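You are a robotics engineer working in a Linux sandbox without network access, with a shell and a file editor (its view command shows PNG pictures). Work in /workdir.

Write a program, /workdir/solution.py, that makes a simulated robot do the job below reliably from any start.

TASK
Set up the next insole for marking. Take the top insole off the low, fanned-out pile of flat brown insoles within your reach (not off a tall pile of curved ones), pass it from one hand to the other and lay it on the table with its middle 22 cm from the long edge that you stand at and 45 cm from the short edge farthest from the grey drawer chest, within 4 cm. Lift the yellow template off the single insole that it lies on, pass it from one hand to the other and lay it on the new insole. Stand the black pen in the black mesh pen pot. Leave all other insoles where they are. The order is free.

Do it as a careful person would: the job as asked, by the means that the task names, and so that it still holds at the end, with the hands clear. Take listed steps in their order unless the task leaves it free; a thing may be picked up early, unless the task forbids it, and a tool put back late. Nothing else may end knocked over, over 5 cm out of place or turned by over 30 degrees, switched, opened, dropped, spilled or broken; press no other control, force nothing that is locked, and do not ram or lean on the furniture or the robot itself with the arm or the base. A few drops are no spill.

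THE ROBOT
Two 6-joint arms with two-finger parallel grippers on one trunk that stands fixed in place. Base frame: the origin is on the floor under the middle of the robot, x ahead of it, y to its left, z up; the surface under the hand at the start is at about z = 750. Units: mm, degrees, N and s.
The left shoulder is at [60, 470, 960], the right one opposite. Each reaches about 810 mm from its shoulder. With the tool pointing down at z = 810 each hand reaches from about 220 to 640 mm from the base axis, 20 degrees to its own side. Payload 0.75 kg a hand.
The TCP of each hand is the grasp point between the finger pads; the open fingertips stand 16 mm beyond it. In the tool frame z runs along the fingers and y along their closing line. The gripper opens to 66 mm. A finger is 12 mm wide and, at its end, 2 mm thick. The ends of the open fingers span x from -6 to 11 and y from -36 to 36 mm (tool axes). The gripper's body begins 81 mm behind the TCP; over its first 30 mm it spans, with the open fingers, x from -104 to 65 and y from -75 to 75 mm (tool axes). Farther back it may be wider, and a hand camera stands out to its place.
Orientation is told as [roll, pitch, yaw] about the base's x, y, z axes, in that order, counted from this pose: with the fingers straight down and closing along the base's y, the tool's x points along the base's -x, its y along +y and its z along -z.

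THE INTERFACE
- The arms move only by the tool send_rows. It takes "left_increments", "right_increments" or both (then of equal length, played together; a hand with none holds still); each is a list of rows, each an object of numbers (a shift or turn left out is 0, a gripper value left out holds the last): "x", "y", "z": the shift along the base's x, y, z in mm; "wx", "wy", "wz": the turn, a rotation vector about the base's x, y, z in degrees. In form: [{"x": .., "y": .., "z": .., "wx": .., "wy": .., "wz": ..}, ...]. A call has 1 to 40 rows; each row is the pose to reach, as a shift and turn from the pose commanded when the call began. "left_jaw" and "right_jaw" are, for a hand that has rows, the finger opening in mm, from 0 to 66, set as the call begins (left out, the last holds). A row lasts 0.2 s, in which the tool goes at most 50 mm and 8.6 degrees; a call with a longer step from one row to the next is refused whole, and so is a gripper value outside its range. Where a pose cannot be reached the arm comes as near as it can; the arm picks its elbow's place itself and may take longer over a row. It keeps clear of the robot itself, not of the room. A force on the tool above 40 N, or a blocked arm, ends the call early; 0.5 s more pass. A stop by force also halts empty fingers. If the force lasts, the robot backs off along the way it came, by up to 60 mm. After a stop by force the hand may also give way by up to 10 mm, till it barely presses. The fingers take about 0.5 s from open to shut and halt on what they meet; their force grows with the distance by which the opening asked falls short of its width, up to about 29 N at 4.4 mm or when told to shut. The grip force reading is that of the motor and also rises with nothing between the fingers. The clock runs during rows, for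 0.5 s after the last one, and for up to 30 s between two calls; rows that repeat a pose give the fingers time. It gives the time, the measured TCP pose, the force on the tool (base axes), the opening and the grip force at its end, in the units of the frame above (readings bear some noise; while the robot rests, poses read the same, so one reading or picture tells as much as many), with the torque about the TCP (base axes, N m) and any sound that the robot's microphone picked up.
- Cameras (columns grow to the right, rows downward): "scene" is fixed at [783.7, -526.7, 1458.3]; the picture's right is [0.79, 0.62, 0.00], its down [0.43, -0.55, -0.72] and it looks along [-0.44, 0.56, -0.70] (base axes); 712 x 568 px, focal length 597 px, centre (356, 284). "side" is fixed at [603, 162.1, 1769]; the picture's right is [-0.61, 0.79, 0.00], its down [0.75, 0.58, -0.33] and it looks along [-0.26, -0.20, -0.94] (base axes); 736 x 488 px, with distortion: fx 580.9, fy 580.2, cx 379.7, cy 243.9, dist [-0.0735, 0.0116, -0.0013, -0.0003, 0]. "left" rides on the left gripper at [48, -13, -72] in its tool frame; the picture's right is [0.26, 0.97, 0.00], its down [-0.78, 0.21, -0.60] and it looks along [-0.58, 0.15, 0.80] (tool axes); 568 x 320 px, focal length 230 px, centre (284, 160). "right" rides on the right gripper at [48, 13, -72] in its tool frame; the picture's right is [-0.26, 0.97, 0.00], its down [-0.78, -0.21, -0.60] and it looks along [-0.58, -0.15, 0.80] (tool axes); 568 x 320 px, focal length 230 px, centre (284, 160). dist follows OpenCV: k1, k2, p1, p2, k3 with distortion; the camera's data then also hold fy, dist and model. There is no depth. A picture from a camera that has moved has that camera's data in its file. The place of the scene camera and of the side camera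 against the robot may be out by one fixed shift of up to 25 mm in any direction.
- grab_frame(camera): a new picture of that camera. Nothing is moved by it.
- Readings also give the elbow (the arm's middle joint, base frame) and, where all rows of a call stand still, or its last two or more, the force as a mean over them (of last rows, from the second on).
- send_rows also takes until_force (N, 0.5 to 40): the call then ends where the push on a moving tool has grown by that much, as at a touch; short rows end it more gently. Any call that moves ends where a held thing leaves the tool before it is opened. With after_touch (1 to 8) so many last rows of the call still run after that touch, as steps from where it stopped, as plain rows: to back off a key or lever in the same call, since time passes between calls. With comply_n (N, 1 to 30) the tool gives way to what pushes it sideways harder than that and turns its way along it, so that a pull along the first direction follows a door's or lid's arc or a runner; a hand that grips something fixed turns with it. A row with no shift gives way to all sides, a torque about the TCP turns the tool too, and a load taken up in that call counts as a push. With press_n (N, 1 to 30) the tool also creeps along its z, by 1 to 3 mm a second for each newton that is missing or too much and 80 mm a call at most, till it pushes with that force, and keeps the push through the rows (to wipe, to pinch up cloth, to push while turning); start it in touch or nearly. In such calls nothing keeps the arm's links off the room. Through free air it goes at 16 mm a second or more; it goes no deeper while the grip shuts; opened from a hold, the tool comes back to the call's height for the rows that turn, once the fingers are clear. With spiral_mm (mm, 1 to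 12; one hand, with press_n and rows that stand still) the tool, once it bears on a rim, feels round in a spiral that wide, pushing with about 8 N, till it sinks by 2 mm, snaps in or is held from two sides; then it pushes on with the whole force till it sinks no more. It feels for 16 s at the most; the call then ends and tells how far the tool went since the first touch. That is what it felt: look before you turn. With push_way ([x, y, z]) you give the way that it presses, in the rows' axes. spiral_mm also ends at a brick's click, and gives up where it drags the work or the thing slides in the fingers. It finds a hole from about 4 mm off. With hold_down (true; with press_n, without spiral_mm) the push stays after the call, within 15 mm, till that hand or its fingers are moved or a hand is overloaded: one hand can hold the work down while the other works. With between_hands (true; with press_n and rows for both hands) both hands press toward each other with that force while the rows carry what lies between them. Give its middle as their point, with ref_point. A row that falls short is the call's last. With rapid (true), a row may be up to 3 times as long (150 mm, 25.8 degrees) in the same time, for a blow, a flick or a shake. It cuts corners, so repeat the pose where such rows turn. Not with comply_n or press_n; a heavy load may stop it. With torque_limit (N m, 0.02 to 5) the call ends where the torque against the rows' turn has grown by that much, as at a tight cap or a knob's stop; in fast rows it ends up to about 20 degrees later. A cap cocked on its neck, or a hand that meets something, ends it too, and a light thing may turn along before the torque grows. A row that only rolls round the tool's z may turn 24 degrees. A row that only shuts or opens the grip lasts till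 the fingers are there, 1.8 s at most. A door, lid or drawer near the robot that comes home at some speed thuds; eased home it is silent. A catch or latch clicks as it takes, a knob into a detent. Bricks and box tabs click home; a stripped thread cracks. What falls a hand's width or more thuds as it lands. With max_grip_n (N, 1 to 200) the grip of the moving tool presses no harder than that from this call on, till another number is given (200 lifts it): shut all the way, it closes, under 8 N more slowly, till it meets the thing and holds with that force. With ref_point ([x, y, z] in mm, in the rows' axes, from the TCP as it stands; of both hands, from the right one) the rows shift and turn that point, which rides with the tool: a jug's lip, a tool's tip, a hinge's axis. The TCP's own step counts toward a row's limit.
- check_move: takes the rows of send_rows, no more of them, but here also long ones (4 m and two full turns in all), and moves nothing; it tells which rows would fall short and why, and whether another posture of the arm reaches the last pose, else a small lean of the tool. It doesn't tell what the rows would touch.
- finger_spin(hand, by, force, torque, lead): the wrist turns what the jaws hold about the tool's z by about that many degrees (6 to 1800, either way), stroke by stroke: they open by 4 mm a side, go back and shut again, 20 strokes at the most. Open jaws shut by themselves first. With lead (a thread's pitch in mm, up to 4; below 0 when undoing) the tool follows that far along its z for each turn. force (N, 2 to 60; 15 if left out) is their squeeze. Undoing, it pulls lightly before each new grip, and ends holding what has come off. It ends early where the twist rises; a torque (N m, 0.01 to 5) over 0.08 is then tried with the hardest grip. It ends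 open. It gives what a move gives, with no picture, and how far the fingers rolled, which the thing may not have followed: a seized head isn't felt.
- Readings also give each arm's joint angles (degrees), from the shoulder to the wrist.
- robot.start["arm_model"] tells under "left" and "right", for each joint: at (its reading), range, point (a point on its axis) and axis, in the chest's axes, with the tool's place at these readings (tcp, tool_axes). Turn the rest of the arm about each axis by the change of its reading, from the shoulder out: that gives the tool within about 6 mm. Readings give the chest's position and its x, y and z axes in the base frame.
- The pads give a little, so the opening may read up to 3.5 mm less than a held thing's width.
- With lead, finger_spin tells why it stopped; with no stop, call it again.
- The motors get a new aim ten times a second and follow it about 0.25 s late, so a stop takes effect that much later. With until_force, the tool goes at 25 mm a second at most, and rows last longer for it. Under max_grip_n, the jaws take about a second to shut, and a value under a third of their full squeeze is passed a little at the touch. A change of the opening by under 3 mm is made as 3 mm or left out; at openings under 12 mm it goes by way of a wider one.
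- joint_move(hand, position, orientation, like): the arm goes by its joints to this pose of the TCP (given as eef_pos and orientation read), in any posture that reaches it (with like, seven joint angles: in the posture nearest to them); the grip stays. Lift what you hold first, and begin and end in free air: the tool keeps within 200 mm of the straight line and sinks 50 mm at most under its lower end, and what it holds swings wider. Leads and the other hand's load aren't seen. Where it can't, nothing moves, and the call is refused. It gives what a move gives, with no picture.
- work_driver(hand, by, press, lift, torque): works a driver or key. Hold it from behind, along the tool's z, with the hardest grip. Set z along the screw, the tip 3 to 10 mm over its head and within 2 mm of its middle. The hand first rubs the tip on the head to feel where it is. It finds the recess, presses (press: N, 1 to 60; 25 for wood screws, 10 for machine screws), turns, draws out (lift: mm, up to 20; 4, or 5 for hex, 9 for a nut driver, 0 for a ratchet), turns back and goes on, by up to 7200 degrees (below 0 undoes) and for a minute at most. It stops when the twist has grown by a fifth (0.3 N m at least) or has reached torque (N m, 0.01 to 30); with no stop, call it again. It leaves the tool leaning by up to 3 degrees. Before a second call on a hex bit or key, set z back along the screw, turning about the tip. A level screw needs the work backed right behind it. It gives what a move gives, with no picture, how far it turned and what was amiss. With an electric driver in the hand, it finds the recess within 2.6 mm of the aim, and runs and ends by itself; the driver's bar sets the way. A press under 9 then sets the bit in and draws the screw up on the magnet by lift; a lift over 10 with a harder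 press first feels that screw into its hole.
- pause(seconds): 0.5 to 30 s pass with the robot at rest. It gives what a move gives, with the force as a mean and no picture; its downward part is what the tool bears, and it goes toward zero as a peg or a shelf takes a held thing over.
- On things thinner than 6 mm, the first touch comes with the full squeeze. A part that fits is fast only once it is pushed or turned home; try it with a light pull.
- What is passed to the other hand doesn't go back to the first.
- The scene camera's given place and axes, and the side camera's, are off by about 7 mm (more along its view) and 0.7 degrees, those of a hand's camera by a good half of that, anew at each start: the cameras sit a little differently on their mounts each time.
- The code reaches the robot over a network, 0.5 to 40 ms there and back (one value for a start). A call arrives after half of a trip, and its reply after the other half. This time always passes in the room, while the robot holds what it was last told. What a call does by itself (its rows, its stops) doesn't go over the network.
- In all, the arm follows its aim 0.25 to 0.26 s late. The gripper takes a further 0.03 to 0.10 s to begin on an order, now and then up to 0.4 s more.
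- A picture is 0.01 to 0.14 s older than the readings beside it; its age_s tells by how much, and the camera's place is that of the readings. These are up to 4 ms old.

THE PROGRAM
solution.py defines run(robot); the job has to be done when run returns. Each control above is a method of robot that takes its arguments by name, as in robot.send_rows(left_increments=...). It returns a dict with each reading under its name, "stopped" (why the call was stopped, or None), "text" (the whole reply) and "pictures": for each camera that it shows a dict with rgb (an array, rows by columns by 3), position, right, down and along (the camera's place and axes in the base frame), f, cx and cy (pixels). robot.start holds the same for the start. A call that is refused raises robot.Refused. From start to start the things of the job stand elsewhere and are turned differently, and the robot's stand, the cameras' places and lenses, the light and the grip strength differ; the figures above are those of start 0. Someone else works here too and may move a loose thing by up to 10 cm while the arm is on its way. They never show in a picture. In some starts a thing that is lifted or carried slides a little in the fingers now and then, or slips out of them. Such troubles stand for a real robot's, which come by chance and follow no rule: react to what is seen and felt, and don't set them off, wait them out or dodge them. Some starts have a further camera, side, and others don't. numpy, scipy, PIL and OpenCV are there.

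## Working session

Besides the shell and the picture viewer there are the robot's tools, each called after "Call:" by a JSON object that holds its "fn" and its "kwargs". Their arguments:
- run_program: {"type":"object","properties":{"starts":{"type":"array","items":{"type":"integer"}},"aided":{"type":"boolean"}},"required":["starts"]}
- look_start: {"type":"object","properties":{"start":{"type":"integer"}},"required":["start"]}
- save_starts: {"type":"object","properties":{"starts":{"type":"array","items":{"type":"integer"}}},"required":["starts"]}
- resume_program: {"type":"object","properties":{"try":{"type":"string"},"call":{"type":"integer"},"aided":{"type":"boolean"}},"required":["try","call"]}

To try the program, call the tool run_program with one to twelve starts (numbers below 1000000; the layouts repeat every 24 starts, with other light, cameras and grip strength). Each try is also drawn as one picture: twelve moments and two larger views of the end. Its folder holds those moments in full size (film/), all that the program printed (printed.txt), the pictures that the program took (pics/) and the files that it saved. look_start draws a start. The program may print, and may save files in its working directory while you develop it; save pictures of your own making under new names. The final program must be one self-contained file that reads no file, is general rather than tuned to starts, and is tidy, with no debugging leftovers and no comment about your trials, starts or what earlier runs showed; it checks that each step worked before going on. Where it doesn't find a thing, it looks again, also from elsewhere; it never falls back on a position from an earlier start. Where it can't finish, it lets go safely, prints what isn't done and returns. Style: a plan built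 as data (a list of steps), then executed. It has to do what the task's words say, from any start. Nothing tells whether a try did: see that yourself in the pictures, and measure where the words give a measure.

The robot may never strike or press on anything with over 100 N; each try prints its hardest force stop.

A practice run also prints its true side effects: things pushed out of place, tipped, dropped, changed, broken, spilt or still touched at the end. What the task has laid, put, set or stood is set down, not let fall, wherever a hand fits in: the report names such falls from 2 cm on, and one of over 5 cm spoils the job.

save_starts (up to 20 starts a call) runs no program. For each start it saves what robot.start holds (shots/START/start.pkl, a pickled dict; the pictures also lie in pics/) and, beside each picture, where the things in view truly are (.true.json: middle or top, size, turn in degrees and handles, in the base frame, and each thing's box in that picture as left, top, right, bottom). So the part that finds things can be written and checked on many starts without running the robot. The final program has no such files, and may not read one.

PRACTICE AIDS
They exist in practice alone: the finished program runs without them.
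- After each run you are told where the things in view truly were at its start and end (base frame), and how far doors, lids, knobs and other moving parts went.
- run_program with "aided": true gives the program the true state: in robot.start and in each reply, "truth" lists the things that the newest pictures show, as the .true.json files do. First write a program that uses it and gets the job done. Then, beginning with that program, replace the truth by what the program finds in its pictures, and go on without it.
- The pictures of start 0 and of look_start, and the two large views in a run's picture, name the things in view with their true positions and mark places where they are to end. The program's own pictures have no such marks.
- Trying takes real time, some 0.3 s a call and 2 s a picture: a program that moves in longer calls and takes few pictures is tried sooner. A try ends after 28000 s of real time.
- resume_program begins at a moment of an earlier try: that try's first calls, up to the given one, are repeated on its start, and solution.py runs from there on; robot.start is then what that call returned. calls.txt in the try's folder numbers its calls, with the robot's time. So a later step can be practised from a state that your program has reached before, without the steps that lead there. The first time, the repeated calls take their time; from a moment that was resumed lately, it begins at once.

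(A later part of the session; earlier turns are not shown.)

View /workdir/view/z.png

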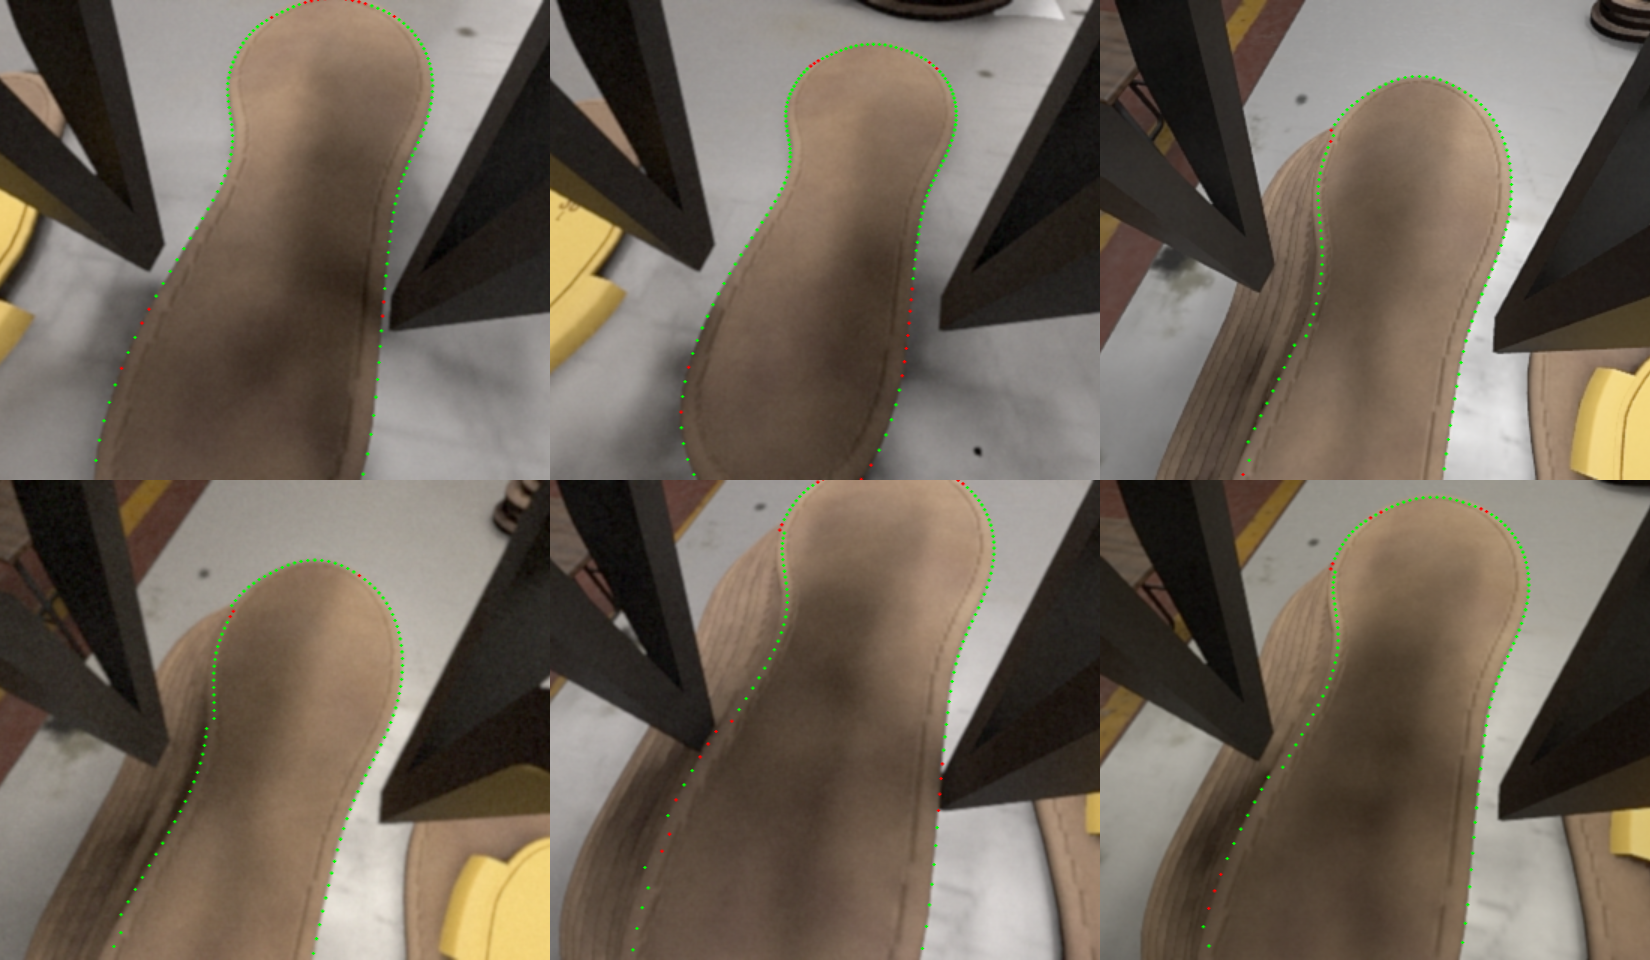

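```bash
cd /workdir; ls; ls dev; cat dev/build.sh; cat dev/p1_geometry.py dev/p2_picture.py
```

```text
dev
pics
runs
shots
solution.py
start0
view
ba.py
ba2.py
ba3.py
build.sh
calib.py
calib2.py
cams.pkl
cams2.pkl
common.py
conv.py
dbg.py
e1.py
e2.py
e3.py
fingers.py
p1_geometry.py
p2_picture.py
p3_shape.py
p3b_models.py
p4_arm.py
rt.py
shape1.py
shape2.py
shapefit.py
shapes.pkl
shelf.py
show.py
t1.py
t2.py
t3.py
t4.py
t5.py
v1.py
x0.py
x1.py
x2.py
x3.py
x4.py
x5.py
xlib.py
#!/bin/bash
cd /workdir/dev
if [ "$1" = final ]; then cat p[0-9]*.py > ../solution.py; else cat p[0-9]*.py $1 dbg.py > ../solution.py; fi
python3 -m py_compile ../solution.py && rm -rf ../__pycache__
import cv2
import numpy as np
from scipy import ndimage
from scipy.interpolate import CubicSpline
from scipy.spatial.transform import Rotation

# Lengths are in mm and angles in degrees. A pose is a 4 x 4 matrix, in the base frame unless said otherwise.


# ---------------------------------------------------------------- poses

def pose(shift=(0, 0, 0), turn=(0, 0, 0)):
    """The pose with this position and this rotation vector."""
    result = np.eye(4)
    result[:3, :3] = cv2.Rodrigues(np.radians(np.asarray(turn, float)))[0]
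    result[:3, 3] = shift
    return result


def shifted(x=0.0, y=0.0, z=0.0):
    return pose((x, y, z))


def turned(x=0.0, y=0.0, z=0.0):
    return pose(turn=(x, y, z))


def inverse(frame):
    result = np.eye(4)
    result[:3, :3] = frame[:3, :3].T
    result[:3, 3] = -frame[:3, :3].T @ frame[:3, 3]
    return result


def apply(frame, points):
    return np.asarray(points, float) @ frame[:3, :3].T + frame[:3, 3]


def turn_of(frame):
    return np.degrees(Rotation.from_matrix(frame[:3, :3]).as_rotvec())


def difference(start, end):
    """The shift and the turn, in base axes, that lead from one pose to another."""
    return np.r_[end[:3, 3] - start[:3, 3], turn_of(end @ inverse(start))]


def moved(frame, step):
    """The pose after a shift and a turn about its own origin, both in base axes."""
    result = pose(turn=step[3:]) @ frame
    result[:3, 3] = frame[:3, 3] + step[:3]
    return result


def heading(frame):
    return np.degrees(np.arctan2(frame[1, 0], frame[0, 0]))


def level(position, yaw):
    return pose(position, (0, 0, yaw))


def wrapped(angle):
    return (angle + 180.0) % 360.0 - 180.0


def length(vector):
    return np.linalg.norm(vector, axis=-1)


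def unit(vector):
    return vector / (length(vector)[..., None] + 1e-12)


def ramp(value, zero, one):
    return np.clip((value - zero) / (one - zero), 0.0, 1.0)


# ---------------------------------------------------------------- pictures

def camera_pose(data):
    frame = np.eye(4)
    axes = np.array([data["right"], data["down"], data["along"]], float).T
    frame[:3, :3] = Rotation.from_matrix(axes).as_matrix()
    frame[:3, 3] = data["position"]
    return frame


class Picture:
    """An undistorted picture and the pose of the camera that took it."""

    def __init__(self, data):
        self.focal = np.array([data["f"], data.get("fy", data["f"])], float)
        self.centre = np.array([data["cx"], data["cy"]], float)
        self.pose = camera_pose(data)
        rgb = np.ascontiguousarray(data["rgb"], np.uint8)
        if data.get("dist") is not None:
            matrix = np.array([[self.focal[0], 0, self.centre[0]], [0, self.focal[1], self.centre[1]], [0, 0, 1]])
            rgb = cv2.undistort(rgb, matrix, np.array(data["dist"], float))
        self.rgb = cv2.GaussianBlur(rgb.astype(np.float32), (0, 0), 0.6)
        self.usable = np.ones(rgb.shape[:2], np.uint8)

    @property
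    def eye(self):
        return self.pose[:3, 3]

    def project(self, points):
        local = apply(inverse(self.pose), points)
        return local[..., :2] / np.maximum(local[..., 2:], 1.0) * self.focal + self.centre

    def rays(self, pixels):
        flat = (np.asarray(pixels, float) - self.centre) / self.focal
        return unit(np.concatenate([flat, np.ones_like(flat[..., :1])], -1) @ self.pose[:3, :3].T)

    def on_plane(self, pixels, height):
        rays = self.rays(pixels)
        return self.eye + rays * ((height - self.eye[2]) / rays[..., 2:])

    def sample(self, pixels, layer=None):
        """The values at these pixels (an array of rows by columns by 2); zero outside the picture."""
        pixels = np.clip(pixels, -9999, 9999).astype(np.float32)
        return cv2.remap(self.rgb if layer is None else layer, pixels, None, cv2.INTER_LINEAR)

    def shows(self, pixels):
        return self.sample(pixels, np.pad(self.usable[1:-1, 1:-1], 1).astype(np.float32)) > 0.99


def hues(rgb):
    """The logarithms of red over green and of green over blue, which shade leaves alone."""
    logs = np.log(rgb + 4.0)
    return logs[..., 0] - logs[..., 1], logs[..., 1] - logs[..., 2]


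def brown(rgb):
    red, green = hues(rgb)
    return (ramp(red + green, 0.20, 0.36) * ramp(green, 0.62, 0.50) * ramp(red - green, 0.30, 0.18)
            * ramp(rgb[..., 0], 30, 50))


def yellow(rgb):
    red, green = hues(rgb)
    return ramp(green, 0.42, 0.58) * ramp(red, 0.50, 0.38) * ramp(rgb[..., 0], 70, 105)


def grey(rgb):
    red, green = hues(rgb)
    return ramp(np.abs(red + green - 0.05), 0.30, 0.20) * ramp(rgb[..., 1], 55, 80)


def black(rgb):
    return ramp(rgb.max(-1), 60, 30)


def find_edges(picture, pixels, normals, reach, colour):
    """Looks along each outward normal for the place where this colour ends.

    Gives the distances in pixels and, from 0 to 1, how clear each edge is."""
    spacing, side = 0.5, 5
    half = int(reach / spacing)
    steps = np.arange(-half - side, half + side + 1) * spacing
    path = pixels[:, None] + normals[:, None] * steps[:, None]
    rgb, shown = picture.sample(path), picture.shows(path)
    match = colour(rgb)
    inner, outer, middle = slice(0, -2 * side), slice(2 * side, None), slice(side, -side)
    change = rgb[:, outer] - rgb[:, inner]
    slope = np.maximum((np.gradient(rgb, axis=1)[:, middle] * unit(change)).sum(-1), 0)
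    clarity = match[:, inner] * (1 - match[:, outer]) * shown[:, inner] * shown[:, outer] * ramp(length(change), 8, 35)
    score = slope / (length(change) + 30) * clarity * np.exp(-0.5 * (steps[middle] / (reach + 1)) ** 2)
    rows, best = np.arange(len(pixels)), np.clip(score.argmax(1), 1, 2 * half - 1)
    before, peak, after = (slope[rows, best + k] for k in (-1, 0, 1))
    fraction = np.clip(0.5 * (before - after) / np.minimum(before - 2 * peak + after, -1e-6), -1, 1)
    return steps[middle][best] + fraction * spacing, clarity[rows, best] * (score[rows, best] > 0.03)



def find_ridges(picture, pixels, across, along, reach):
    """Looks for the middle of a light band; across and along are the pixels that one mm makes at each place.

    Gives the distances in mm and, from 0 to 1, how clear each band is."""
    spacing, side = 0.25, 12
    half = int(reach / spacing)
    steps = np.arange(-half - side, half + side + 1) * spacing
    path = pixels[:, None] + across[:, None] * steps[:, None]
    light = sum(np.log(picture.sample(path + along[:, None] * k).sum(-1) + 12) for k in (-3, -1, 1, 3)) / 4
    light = ndimage.gaussian_filter1d(light, 0.7 / spacing, axis=1)
    height = light[:, side:-side] - (light[:, :-2 * side] + light[:, 2 * side:]) / 2
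    rows = np.arange(len(pixels))
    best = (height * np.exp(-0.5 * (steps[side:-side] / (reach + 1)) ** 2)).argmax(1)
    inside = (best > 0) & (best < 2 * half) & picture.shows(path).all(1)
    return steps[side:-side][best], ramp(height[rows, best], 0.01, 0.08) * inside


def adjusted(picture, frame, guess, spread, points, normals, gaps, weights):
    """One least-squares step that moves a thing's points onto the edges found for them.

    spread tells how far (three shifts, three turns) the pose may be from the guess."""
    seen = picture.project(apply(frame, points))
    slopes = np.array([((picture.project(apply(moved(frame, step), points)) - seen) * normals).sum(1)
                       for step in 0.01 * np.eye(6)]).T / 0.01
    pull = np.asarray(spread, float) ** -2
    system = (slopes.T * weights) @ slopes + np.diag(pull)
    return moved(frame, np.linalg.solve(system, slopes.T @ (gaps * weights) + pull * difference(frame, guess)))


def trust(gaps, reach):
    """Weights that let far edges count little."""
    return 1 / (1 + (gaps / max(0.6, reach / 2.5)) ** 2) ** 2 / max(0.7, reach / 2) ** 2
```

```bash
cd /workdir; cat dev/p3_shape.py dev/p3b_models.py dev/p4_arm.py
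```

```text
# ---------------------------------------------------------------- flat things, found by their outline

class Outline:
    """The rim of a flat thing in its own frame: toe along x, z up from the plane that it rests on.

    Each stretch is (rounding of the edge, half height of its wall, points counterclockwise)."""

    def __init__(self, colour, stretches, band=None, counts=None):
        self.colour, self.band = colour, band
        points, tangents, sizes, self.counts = [], [], [], []
        for number, (rounding, wall, corners) in enumerate(stretches):
            corners = np.array(corners, float)
            closed = np.array_equal(corners[0], corners[-1])
            run = np.r_[0, np.cumsum(length(np.diff(corners, axis=0)))]
            curve = CubicSpline(run, corners, bc_type="periodic" if closed else "natural")
            count = counts[number] if counts else max(2, int(run[-1] / 4))
            at = np.linspace(2, run[-1] - 2, count)
            points.append(curve(at))
            tangents.append(unit(curve(at, 1)))
            sizes += [(rounding, wall)] * count
            self.counts.append(count)
        self.points, self.tangents = np.vstack(points), np.vstack(tangents)
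        self.rounding, self.wall = np.array(sizes).T
        self.normals = unit(np.cross(self.tangents, (0, 0, 1)))

    def silhouette(self, picture, frame):
        """The points of the rim that form its edge in the picture, their pixels, and the outward normals there."""
        eye = apply(inverse(frame), picture.eye)
        outward = unit(np.cross(self.tangents, eye - self.points))
        outward *= np.sign(eye[2] - self.points[:, 2:])
        rim = self.points + (outward - self.normals) * self.rounding[:, None]
        rim[:, 2] += self.wall * np.clip(8 * outward[:, 2], -1, 1)
        pixels = picture.project(apply(frame, rim))
        along = unit(picture.project(apply(frame, rim + self.tangents)) - pixels)
        normals = np.c_[along[:, 1], -along[:, 0]]
        side = ((picture.project(apply(frame, rim + outward)) - pixels) * normals).sum(1)
        return rim, pixels, normals * np.sign(side)[:, None]

    def measure(self, picture, frame, reach):
        """The rim's points, their normals in the picture, the gaps to the edges found, and how clear these are.

        Where the rim lies on something of its own colour, the light band along it stands in for its edge."""
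        points, pixels, normals = self.silhouette(picture, frame)
        gaps, clarity = find_edges(picture, pixels, normals, reach, self.colour)
        if self.band is not None and reach <= 3:
            band = self.points - self.normals * self.band[0] + (0, 0, self.band[1])
            middle, across, along = (picture.project(apply(frame, band + k)) for k in (0, self.normals, self.tangents))
            across, along = across - middle, along - middle
            offsets, light = find_ridges(picture, middle, across, along, reach)
            backed = self.colour(picture.sample(pixels[:, None] + 4 * normals[:, None]))[:, 0] > 0.5
            use = backed & (clarity < 0.3)
            points[use], clarity[use] = band[use], 0.6 * light[use]
            gaps[use] = (offsets * (across * normals).sum(1))[use]
        return points, normals, gaps, clarity

    def refined(self, picture, frame, guess, spread, reaches):
        """The pose that the edges lead to from a first one, and the share of the rim in view that bears it out."""
        for reach in reaches:
            points, normals, gaps, clarity = self.measure(picture, frame, reach)
            frame = adjusted(picture, frame, guess, spread, points, normals, gaps, clarity * trust(gaps, reach))
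        points, _, gaps, clarity = self.measure(picture, frame, 2)
        shown = picture.shows(picture.project(apply(frame, points))[None])
        return frame, (ramp(clarity, 0.05, 0.25) * ramp(np.abs(gaps), 1.8, 0.8)).sum() / max(shown.sum(), 0.4 * len(points))

    def fit(self, picture, guess, shift=6.0, turn=1.5):
        """The best pose near a guess that may be out by about this shift and turn, and how well it fits."""
        spread = [shift] * 3 + [turn] * 3
        fine = (4, 3, 3, 2, 2)
        rough, _ = self.refined(picture, guess, guess, spread, (30, 24, 18, 12, 8, 6))
        ray = unit(rough[:3, 3] - picture.eye)
        starts = [guess] + [shifted(*ray * k) @ rough for k in (0, -4, 4, -8, 8, -14, 14)]
        return max((self.refined(picture, start, guess, spread, fine) for start in starts), key=lambda found: found[1])


INSOLE_RIM = [
    (126.4, 3.7), (122.0, 19.9), (109.0, 32.5), (90.2, 41.7), (66.5, 45.2), (41.5, 42.8), (21.4, 36.4), (4.0, 28.1),
    (-13.5, 24.5), (-31.0, 24.9), (-53.5, 27.6), (-76.0, 30.2), (-93.6, 29.5), (-111.1, 23.9), (-122.6, 12.6),
    (-126.5, 0.0), (-124.2, -11.4), (-114.6, -23.6), (-98.3, -30.7), (-78.5, -32.8), (-56.0, -32.6), (-31.0, -32.7),
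    (-8.5, -34.3), (11.5, -38.5), (31.5, -43.1), (54.0, -45.1), (76.8, -42.4), (97.2, -35.2), (113.5, -24.7),
    (123.7, -11.4), (126.4, 3.7)]


def arch(x):
    """The height of the middle of an insole's edge over the plane that it rests on."""
    return 3.0 + 5.0 * np.sin(np.pi * ramp(x, -127, 35)) ** 2


INSOLE = Outline(brown, [(2.4, 0.35, [(x, y, arch(x)) for x, y in INSOLE_RIM])], band=(2.2, 2.5))
TEMPLATE = Outline(yellow, [
    (0.8, 0, [(59.7, -37.1, 9.5), (73.5, -37.1, 9.0), (90.0, -32.3, 9.4), (102.5, -25.4, 9.5), (111.8, -14.3, 9.5),
              (114.8, 1.4, 9.4), (110.0, 17.0, 9.1), (100.3, 27.6, 8.9), (91.4, 33.2, 8.2)]),
    (0.8, 0, [(91.1, 33.2, 9.1), (90.5, 43.2, 8.7)]),
    (1.0, 2.8, [(89.9, 44.7, 4.3), (71.0, 49.6, 2.9), (47.7, 50.6, 4.0)]),
    (0.8, 0, [(47.2, 48.9, 8.1), (47.3, 40.2, 8.4)]),
    (0.8, 0, [(46.6, 40.3, 8.3), (29.5, 35.6, 8.2), (10.1, 27.7, 8.8), (-9.4, 21.7, 9.6), (-26.8, 20.0, 10.2),
              (-43.4, 20.5, 10.3)]),
    (0.8, 0, [(-44.0, 20.3, 11.4), (-44.5, 36.5, 11.0)]),
    (1.0, 2.8, [(-45.2, 37.6, 6.8), (-65.0, 37.2, 6.5)]),
    (0.8, 0, [(-65.1, 35.7, 10.3), (-64.9, 21.4, 10.8)]),
    (0.8, 0, [(-65.6, 21.5, 8.5), (-84.7, 21.7, 8.6), (-99.6, 20.2, 7.3), (-110.9, 12.2, 7.0), (-114.0, -1.2, 6.9),
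              (-108.2, -13.4, 7.3), (-95.9, -18.8, 7.8), (-79.8, -18.9, 9.0)]),
    (0.8, 0, [(-79.8, -19.9, 8.8), (-79.2, -34.4, 9.4)]),
    (1.0, 2.4, [(-77.9, -35.6, 4.7), (-51.4, -33.9, 4.4)]),
    (0.8, 0, [(-52.6, -32.0, 10.2), (-52.9, -17.7, 10.0)]),
    (0.8, 0, [(-51.2, -16.9, 10.4), (-28.8, -14.7, 10.4), (-8.6, -15.3, 9.5), (6.7, -18.8, 9.0), (16.4, -23.0, 9.0)]),
    (0.8, 0, [(15.9, -24.2, 7.7), (17.2, -33.6, 8.5)]),
    (1.0, 2.8, [(18.8, -36.8, 3.9), (39.4, -44.9, 3.6), (60.4, -49.6, 3.7)]),
    (0.8, 0, [(59.4, -47.0, 8.7), (58.7, -37.5, 8.5)])])


# ---------------------------------------------------------------- the arms

DOWN = turned(y=180)
UPPER_ARM, FOREARM, HAND, ELBOW_SET = 305.9, 300.0, 199.7, 11.25
JOINT_LIMITS = np.array([(-175, -104, 2, -170, -105, -170), (175, 70, 178, 170, 124, 170)])
FRICTION = np.array([0.2, 0.92, 0.55, 0.2, 0.25, 0.12])
TIP = np.array([4.5, 0.0, 16.0])


class Linkage:
    """The kinematics of one arm."""

    def __init__(self, name):
        self.side = 1 if name == "left" else -1
        self.shoulder = np.array([60.0, 470.0 * self.side, 960.0])

    def forward(self, angles):
        swing, lift, elbow, roll, bend, twist = angles
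        return (pose(self.shoulder, (0, 0, -self.side * swing)) @ turned(y=lift + ELBOW_SET) @ shifted(z=UPPER_ARM)
                @ turned(y=elbow - ELBOW_SET) @ pose((0, 0, FOREARM), (0, 0, -self.side * roll)) @ turned(y=bend)
                @ pose((0, 0, HAND), (0, 0, -self.side * twist)))

    def wrist(self, frame):
        return apply(frame, (0, 0, -HAND)) - self.shoulder

    def angles(self, frame, near=np.zeros(6)):
        """The joint angles for a pose of the tool, with the wrist's posture nearest to the given angles."""
        wrist = self.wrist(frame)
        span = np.clip(length(wrist), 50, UPPER_ARM + FOREARM - 0.01)
        azimuth, slope = np.degrees(np.arctan2([wrist[1], length(wrist[:2])], [wrist[0], wrist[2]]))
        upper, lower = (np.degrees(np.arccos((a * a + span * span - b * b) / (2 * a * span)))
                        for a, b in ((UPPER_ARM, FOREARM), (FOREARM, UPPER_ARM)))
        rest = inverse(turned(z=azimuth) @ turned(y=slope + lower)) @ frame
        options = [np.degrees([np.arctan2(-self.side * k * rest[1, 2], k * rest[0, 2]),
                               k * np.arccos(np.clip(rest[2, 2], -1, 1)),
                               np.arctan2(-self.side * k * rest[2, 1], -k * rest[2, 0])]) for k in (1, -1)]
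        return np.r_[-self.side * azimuth, slope - upper - ELBOW_SET, upper + lower + ELBOW_SET,
                     min(options, key=lambda option: abs(option[0] - near[3]))]

    def room(self, frame):
        """By how many mm or degrees this pose stays clear of the arm's limits; below 0 it is out of reach."""
        angles = self.angles(frame)
        return min(598 - length(self.wrist(frame)), (angles - JOINT_LIMITS[0]).min(), (JOINT_LIMITS[1] - angles).min())


class Trouble(Exception):
    """A step did not come out as it should."""


def finger_lines(opening):
    """For each finger, the corners of its outline as the hand's camera sees it, in the tool frame."""
    corners = np.array([(14.15, 12.3, -8.5), (9.5, 0.3, 16.45), (-0.4, 0.0, 15.5), (-9.5, 2.5, -9.5)])
    return [(corners + (0, opening / 2, 0)) * (1, side, 1) for side in (1, -1)]


class Arm(Linkage):
    """One arm with its gripper and its camera."""

    def __init__(self, robot, name):
        super().__init__(name)
        self.robot, self.name = robot, name
        self.skew = np.eye(4)
        self.read(robot.start)
        self.aim = self.joints
        self.told_mount = inverse(self.told) @ camera_pose(robot.start["pictures"][name])
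        self.mount = self.told_mount
        self.calibrated = False

    @property
    def pose(self):
        """Where the tool is: as the motors tell it, turned by the error that has been seen."""
        return self.told @ self.skew

    def trim(self, seen, true):
        """Corrects the tool's orientation by a thing seen whose true orientation is known; gives the thing's pose."""
        relative = inverse(self.pose) @ seen
        self.skew = inverse(self.told) @ moved(self.pose, difference(seen, true) * (0, 0, 0, 1, 1, 1))
        return self.pose @ relative

    def read(self, reply):
        roll, pitch, yaw = reply[f"{self.name}_orientation"]
        self.told = level(reply[f"{self.name}_eef_pos"], yaw) @ turned(y=pitch) @ turned(x=roll) @ DOWN
        self.joints = np.delete(np.array(reply[f"{self.name}_joint angles"], float), 2)
        self.opening = reply[f"{self.name}_opening"]

    def send(self, steps, jaw=None, **options):
        options[f"{self.name}_increments"] = [dict(zip(("x", "y", "z", "wx", "wy", "wz"), map(float, step)))
                                              for step in steps]
        if jaw is not None:
            options[f"{self.name}_jaw"] = float(jaw)
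        reply = self.robot.send_rows(**options)
        self.read(reply)
        return reply

    def move(self, target, pace=30.0, jaw=None):
        """Goes straight to a pose, pace mm a row. Each joint is led by as much as its friction holds it back."""
        start, target = self.told, target @ inverse(self.skew)
        if self.room(target) < -4:
            raise Trouble(f"the {self.name} hand cannot reach that far")
        angles = self.angles(start, self.joints)
        lead = np.clip(self.aim - angles, -FRICTION, FRICTION)
        aims, way = [angles + lead], difference(start, target)
        count = int(np.ceil(max(length(way[:3]) / pace, length(way[3:]) / min(5.0, pace / 4), 1)))
        for share in np.arange(1, count + 1) / count:
            wanted = self.angles(moved(start, share * way), angles)
            turning = np.abs(wanted - angles) > 0.04
            new_lead = np.where(turning, FRICTION * np.sign(wanted - angles), lead)
            if share * count < 1.5:
                aims.append(angles + new_lead)
            angles, lead = np.where(turning, wanted, angles), new_lead
            aims.append(angles + lead)
        self.play([self.forward(aim) for aim in aims], jaw)
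        self.aim = aims[-1]

    def play(self, frames, jaw):
        """Sends the way from the first of these commanded poses through the others, and rests at its end."""
        path = frames[:1]
        for frame in frames[1:]:
            start, way = path[-1], difference(path[-1], frame)
            count = int(max(length(way[:3]) / 48, length(way[3:]) / 8)) + 1
            path += [moved(start, way * k / count) for k in range(1, count + 1)]
        path += path[-1:] * 2
        for first in range(0, len(path) - 1, 40):
            reply = self.send([difference(path[first], frame) for frame in path[first + 1:first + 41]], jaw)
            if reply["stopped"]:
                self.aim = self.joints
                raise Trouble(f"the {self.name} arm was stopped: {reply['stopped']}")

    def is_at(self, target, within):
        error = difference(self.pose, target)
        return length(error[:3]) < within and length(error[3:]) < 0.5 + 0.4 * within

    def settle(self, target, within=1.0, pace=30.0):
        """Goes to a pose and corrects until the readings agree with it."""
        for _ in range(4):
            if not self.is_at(target, within):
                self.move(target, pace)

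    def set_jaw(self, opening, force=200):
        self.send([np.zeros(6)] * 8, opening, max_grip_n=force)

    def look(self):
        """A picture from the hand's camera, with its true place on the hand and without the fingers."""
        picture = Picture(self.robot.grab_frame(camera=self.name)["pictures"][self.name])
        self.told = picture.pose @ inverse(self.told_mount)
        if not self.calibrated:
            self.calibrate(picture)
        picture.pose = self.pose @ self.mount
        for back, heel, toe, front in finger_lines(self.opening):
            corners = [heel + 2.9 * (back - heel), heel, toe, toe + 3.4 * (front - toe)]
            hull = cv2.convexHull(picture.project(apply(self.pose, corners)).round().astype(np.int32))
            cv2.fillConvexPoly(picture.usable, hull, 0)
            cv2.polylines(picture.usable, [hull], True, 0, 5)
        return picture

    def calibrate(self, picture):
        """Finds how the camera sits on the hand from where the dark fingers show against the table."""
        points, tangents = [], []
        for side, corners in zip((-1, 1), finger_lines(self.opening)):
            for start, end, count in zip(corners, corners[1:], (10, 5, 10)):
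                points += [start + (end - start) * share for share in np.linspace(0.15, 0.85, count)]
                tangents += [side * unit(end - start)] * count
        points, frame = np.array(points), self.told
        for reach in (25, 20, 14, 8, 4, 3, 2, 2):
            pixels = picture.project(apply(frame, points))
            along = unit(picture.project(apply(frame, points + tangents)) - pixels)
            normals = np.c_[along[:, 1], -along[:, 0]]
            gaps, clarity = find_edges(picture, pixels, normals, reach, lambda rgb: ramp(rgb.max(-1), 75, 45))
            frame = adjusted(picture, frame, self.told, (4, 4, 4, 0.25, 0.25, 0.25), points, normals, gaps,
                             clarity * trust(gaps, 2 * reach))
        share = np.mean((clarity > 0.3) & (np.abs(gaps) < 1))
        if share > 0.6:
            self.mount, self.calibrated = inverse(frame) @ picture.pose, share > 0.85
```

```bash
cd /workdir; cat dev/dbg.py dev/x0.py dev/x2.py dev/rt.py dev/show.py dev/common.py
```

```text
# ---- development only
import pickle, time, sys
np.set_printoptions(precision=1, suppress=True, linewidth=220)
_LOG = open("log.txt", "w"); _FITS = []; _PICS = {}; _ST = {"n": 0, "t": 0, "truth": {}, "pic": 0}
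def log(*a):
    print(f"[{_ST['n']} t={_ST['t']:.0f}]", *a, file=_LOG, flush=True)
def p6(T): return np.r_[T[:3, 3], turn_of(T)]
def t6(T): return np.r_[T[:3, 3], turn_of(T @ DOWN)]
class Spy:
    def __init__(s, r):
        s.r, s.start, s.Refused = r, r.start, r.Refused; s.see(r.start)
    def see(s, o):
        _ST["t"] = o.get("t", _ST["t"])
        for t in o.get("truth", []) or []: _ST["truth"][t["name"]] = t
    def __getattr__(s, k):
        def f(**a):
            o = getattr(s.r, k)(**a); _ST["n"] += 1; s.see(o); _ST["last"] = o
            for key in o:
                if "reach" in key or "sound" in key or "slip" in key or (key == "stopped" and o[key]): log("!!", key, o[key])
            if k == "grab_frame":
                _ST["pic"] += 1
                for p in o["pictures"].values(): p["num"] = _ST["n"]; _PICS[_ST["n"]] = p
                if "truth" in o and _ST.get("watch"):
                    now = " ".join("%s(%d,%d,%d y%d t%d)" % (t["name"][0], *t["centre"], t["yaw"], t["tilt"]) for t in o["truth"] if t["name"] in _ST["watch"] and t["centre"][2] >= _ST.get("zmin", 0))
                    if now != _ST.get("was"): log("  truth", now)
                    _ST["was"] = now
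            return o
        return f
_move = Arm.move; _MOVES = []
def _m(self, target, *a, **k):
    q0 = self.angles(self.told, self.joints); a0 = q0 + np.clip(self.aim - q0, -FRICTION, FRICTION); d = length(difference(self.pose, target)[:3])
    try: _move(self, target, *a, **k)
    finally:
        _MOVES.append((self.name, q0, a0, self.aim, self.angles(self.told, self.joints), self.angles(target @ inverse(self.skew), self.joints)))
        log(self.name[0], f"move {d:.0f} ->", t6(target), "err", difference(target, self.pose), "F", _ST["last"].get(self.name + "_force"), "op", self.opening)
Arm.move = _m
_jaw = Arm.set_jaw
def _j(self, o, *a, **k):
    p = self.pose; r = _jaw(self, o, *a, **k); log(self.name[0], "jaw", o, "->", self.opening, _ST["last"].get(self.name + "_grasp_force"), "moved", difference(p, self.pose)); return r
Arm.set_jaw = _j
_pinit = Picture.__init__
def _pi(self, data): _pinit(self, data); self.num = data.get("num", 0); self.raw = data
Picture.__init__ = _pi
_fit = Outline.fit
def _f(self, picture, guess, *a, **k):
    T, q = _fit(self, picture, guess, *a, **k); name = "ins" if self is INSOLE else "tpl"
    log("  fit", name, "pic", picture.num, p6(T), "d", difference(guess, T), f"q={q:.2f}")
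    _FITS.append((name, picture.num, picture.raw, picture.pose.copy(), picture.usable, guess, T, q)); return T, q
Outline.fit = _f
_run = run
def run(robot):
    try: _run(Spy(robot))
    except Trouble as e: print("TROUBLE", e)
    finally: pickle.dump((_FITS, _MOVES, _PICS), open("fits.pkl", "wb")); print("calls", _ST["n"], "pics", _ST["pic"], "t", _ST["t"])

def grip(x, y, z, lean, roll=0.0, yaw=0.0):
    return level((x, y, z), yaw) @ turned(x=roll) @ turned(y=-lean) @ DOWN @ shifted(*-TIP)
def flat(F): return level(F[:3, 3], heading(F))
def rel(F, A): log("rel", t6(inverse(F) @ A.pose @ shifted(*TIP)))
def servo(A, O, F, G, within=1.3):
    for k in range(5):
        A.move(F @ G)
        F, q = O.fit(A.look(), F)
        e = difference(G, inverse(F) @ A.pose)
        if abs(e[1]) < within and length(e[:3]) < 4 and length(e[3:]) < 1.5: break
    return F

def run(robot):
    L, R = Arm(robot, "left"), Arm(robot, "right")
    tr = _ST["truth"]; _ST["watch"] = ("right insole",)
    c = np.array(tr["right insole"]["centre"]); F = shifted(c[0], c[1], 790)
    R.move(grip(300, -330, 950, 0))
    L.move(grip(c[0] - 50, c[1] - 60, 960, 0))
    L.look(); log("cal", L.calibrated, difference(L.told_mount, L.mount))
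    L.move(F @ grip(-100, 0, 150, 0))
    F, q = INSOLE.fit(L.look(), F, 15, 4); F = L.trim(F, flat(F))
    G = grip(-50, -2.7, 1.5, -5, 2, 0)
    L.move(F @ shifted(z=45) @ G)
    F, q = INSOLE.fit(L.look(), F)
    F = servo(L, INSOLE, F, shifted(z=14) @ G, 0.8)
    L.move(F @ shifted(z=-3) @ G, 5)
    F2, q = INSOLE.fit(L.look(), F); rel(F2, L)
    L.set_jaw(0)
    if L.opening < 30: return
    held = inverse(L.pose) @ F2
    L.move(shifted(z=25) @ L.pose, 8)
    L.look()
    H = level((c[0] + 30, c[1] - 255, 750), 0)
    L.move(shifted(z=70) @ H @ inverse(held))
    L.look()
    L.move(shifted(z=15) @ H @ inverse(held))
    L.move(shifted(z=-4) @ H @ inverse(held), 5)
    L.set_jaw(66); F = L.pose @ held
    L.move(shifted(z=30) @ L.pose, 8)
    F, q = INSOLE.fit(L.look(), F, 6, 3)
    for x, y, z, lean, roll, yaw in ((-25, -5, 25, -5, 0, 0), (-70, -5, 30, 0, 0, 0), (-100, 0, 50, -5, 0, 0), (-110, 0, 110, 0, 0, 0), (-60, 70, 70, 0, 0, -40), (0, 80, 50, 0, 0, -90), (-60, 60, 40, 10, 0, -90), (50, 60, 40, 10, 0, -100), (-90, 20, 40, 25, 0, -15)):
        if L.room(F @ grip(x, y, z, lean, roll, yaw)) < 10: continue
        L.move(F @ grip(x, y, z, lean, roll, yaw)); F, q = INSOLE.fit(L.look(), F, 8, 2)
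    robot.grab_frame(camera="scene")
    L.move(shifted(z=80) @ L.pose); L.move(grip(c[0] - 50, c[1], 960, 0))
    R.move(F @ grip(-100, -40, 150, 0)); R.look(); log("cal", R.calibrated, difference(R.told_mount, R.mount))
    R.move(F @ grip(-110, 0, 130, 0)); F, q = INSOLE.fit(R.look(), F, 15, 4); F = R.trim(F, flat(F))
    for x, y, z, lean, roll, yaw in ((-100, 0, 50, -5, 0, 0), (-60, -70, 70, 0, 0, 40), (0, -80, 50, 0, 0, 90), (-60, -60, 40, 10, 0, 90), (50, -60, 40, 10, 0, 100), (-110, 0, 70, 20, 0, 10), (-120, 0, 70, 45, 0, 0), (-90, -2, 40, 45, 0, 0), (-65, -2, 18, 45, 0, 0)):
        if R.room(F @ grip(x, y, z, lean, roll, yaw)) < 10: continue
        R.move(F @ grip(x, y, z, lean, roll, yaw)); F, q = INSOLE.fit(R.look(), F, 8, 2)
    for x, y, f in ((-50, -2.8, 4), (-50, -2.8, 8), (-50, -2.8, 14), (-50, -2.8, 20), (-107, -0.5, 200)):
        G = grip(x, y, 0.5, 0, 0, 0)
        R.move(F @ shifted(z=45) @ G); F, q = INSOLE.fit(R.look(), F, 8, 2)
        F = servo(R, INSOLE, F, shifted(z=14) @ G, 0.8)
        R.move(F @ shifted(z=-3) @ G, 5)
        F, q = INSOLE.fit(R.look(), F); rel(F, R)
        R.set_jaw(0, f); R.set_jaw(0, f); R.look(); P = R.pose; R.move(shifted(z=25) @ P, 8); R.look(); robot.grab_frame(camera='scene'); R.move(shifted(z=-2) @ P, 8); R.set_jaw(66); R.move(shifted(z=25) @ R.pose, 8)
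    robot.grab_frame(camera="scene")
from common import *
import sys
for f in sorted(glob.glob('/workdir/dev/p[0-9]*.py')): exec(compile(open(f).read(),f,'exec'))
np.set_printoptions(precision=1,suppress=True,linewidth=200)
def draw(p,O,T,k=1.5,reach=2,gamma=.7):
    P,n,d,w=O.measure(p,T,reach); u=p.project(apply(T,P)); im=cv2.resize((255*(p.rgb/255)**gamma).astype(np.uint8),None,fx=k,fy=k)
    for a,b,c in zip(u,d,w):
        if np.abs(a).max()<3000: cv2.circle(im,tuple((((a+.5)*k-.5)*16).astype(int)),16,(0,255,0) if c>.2 and abs(b)<1.2 else (255,0,0),-1,cv2.LINE_AA,4)
    return im
def p6(T): return np.r_[T[:3,3],turn_of(T)]
from rt import *
run=sorted(glob.glob(f'/workdir/runs/{sys.argv[1]}*'))[-1]; F,M,PICS=pickle.load(open(run+'/fits.pkl','rb'))
want=[int(a) for a in sys.argv[2:]]; ims=[]; last={f[1]:f for f in F}
for n in (want or last):
    if n in last:
        name,num,raw,P,us,g,T,q=last[n]; p=Picture(raw); p.pose=P; p.usable=us
        O={'ins':INSOLE,'tpl':TEMPLATE}.get(name) or globals()[name.upper()]
        im=draw(p,O,T,1.15 if p.rgb.shape[0]==320 else .8)
        e=cv2.resize(us,im.shape[1::-1]); im[cv2.Canny(e*255,50,100)>0]=(0,0,255)
        if p.rgb.shape[0]==320: im=im[::-1,::-1]
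    else:
        im=PICS[n]['rgb']
        im=cv2.resize(im[::-1,::-1],None,fx=1.15,fy=1.15) if im.shape[0]==320 else cv2.resize(im,None,fx=653/im.shape[1],fy=653/im.shape[1],interpolation=cv2.INTER_AREA)
    ims.append(label(np.ascontiguousarray(im),n))
save('z.png',sheet(ims,3))
import pickle,json,numpy as np,cv2,glob,os
def load(s):
    return pickle.load(open(f'/workdir/shots/{s}/start.pkl','rb'))
def truth(s):
    seen={}
    for f in sorted(glob.glob(f'/workdir/shots/{s}/pics/*.true.json')):
        for t in json.load(open(f))['things']:
            k=(t['name'],tuple(t.get('centre',t.get('top'))))
            seen.setdefault(k,t)
    return list(seen.values())
def sheet(ims,cols,w=None):
    h=max(i.shape[0] for i in ims); ww=max(i.shape[1] for i in ims)
    rows=(len(ims)+cols-1)//cols
    o=np.zeros((rows*h,cols*ww,3),np.uint8)
    for k,i in enumerate(ims):
        o[(k//cols)*h:(k//cols)*h+i.shape[0],(k%cols)*ww:(k%cols)*ww+i.shape[1]]=i
    if w: o=cv2.resize(o,(w,int(o.shape[0]*w/o.shape[1])),interpolation=cv2.INTER_AREA)
    return o
def save(n,rgb): cv2.imwrite('/workdir/view/'+n,rgb[...,::-1])
def proj(p,X):
    X=np.asarray(X,float)-p['position']
    x=X@p['right']/(X@p['along']); y=X@p['down']/(X@p['along'])
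    if 'dist' in p:
        k1,k2,p1,p2,k3=p['dist']; r2=x*x+y*y; g=1+k1*r2+k2*r2*r2+k3*r2**3
        x,y=x*g+2*p1*x*y+p2*(r2+2*x*x), y*g+p1*(r2+2*y*y)+2*p2*x*y
    return np.stack([p['f']*x+p['cx'],p.get('fy',p['f'])*y+p['cy']],-1)
def ortho(p,x0,x1,y0,y1,z,res=1.0):
    # picture: up = +x, left = +y
    xs=np.arange(x1,x0,-res); ys=np.arange(y1,y0,-res)
    X,Y=np.meshgrid(xs,ys,indexing='ij')
    uv=proj(p,np.stack([X,Y,np.full_like(X,z)],-1)).astype(np.float32)
    return cv2.remap(p['rgb'],uv[...,0],uv[...,1],cv2.INTER_CUBIC)
def pic(run,name):
    b=f'/workdir/runs/{run}/pics/{name}'
    p={k:(np.array(v) if isinstance(v,list) else v) for k,v in json.load(open(b+'.json')).items()}
    p['rgb']=cv2.imread(b+'.png')[...,::-1].copy(); return p
def pics(run,cam=''):
    return [os.path.basename(f)[:-4] for f in sorted(glob.glob(f'/workdir/runs/{run}/pics/*{cam}.png'))]
def label(im,t):
    im=im.copy(); cv2.putText(im,str(t),(5,20),0,0.6,(255,0,0),2); return im
```

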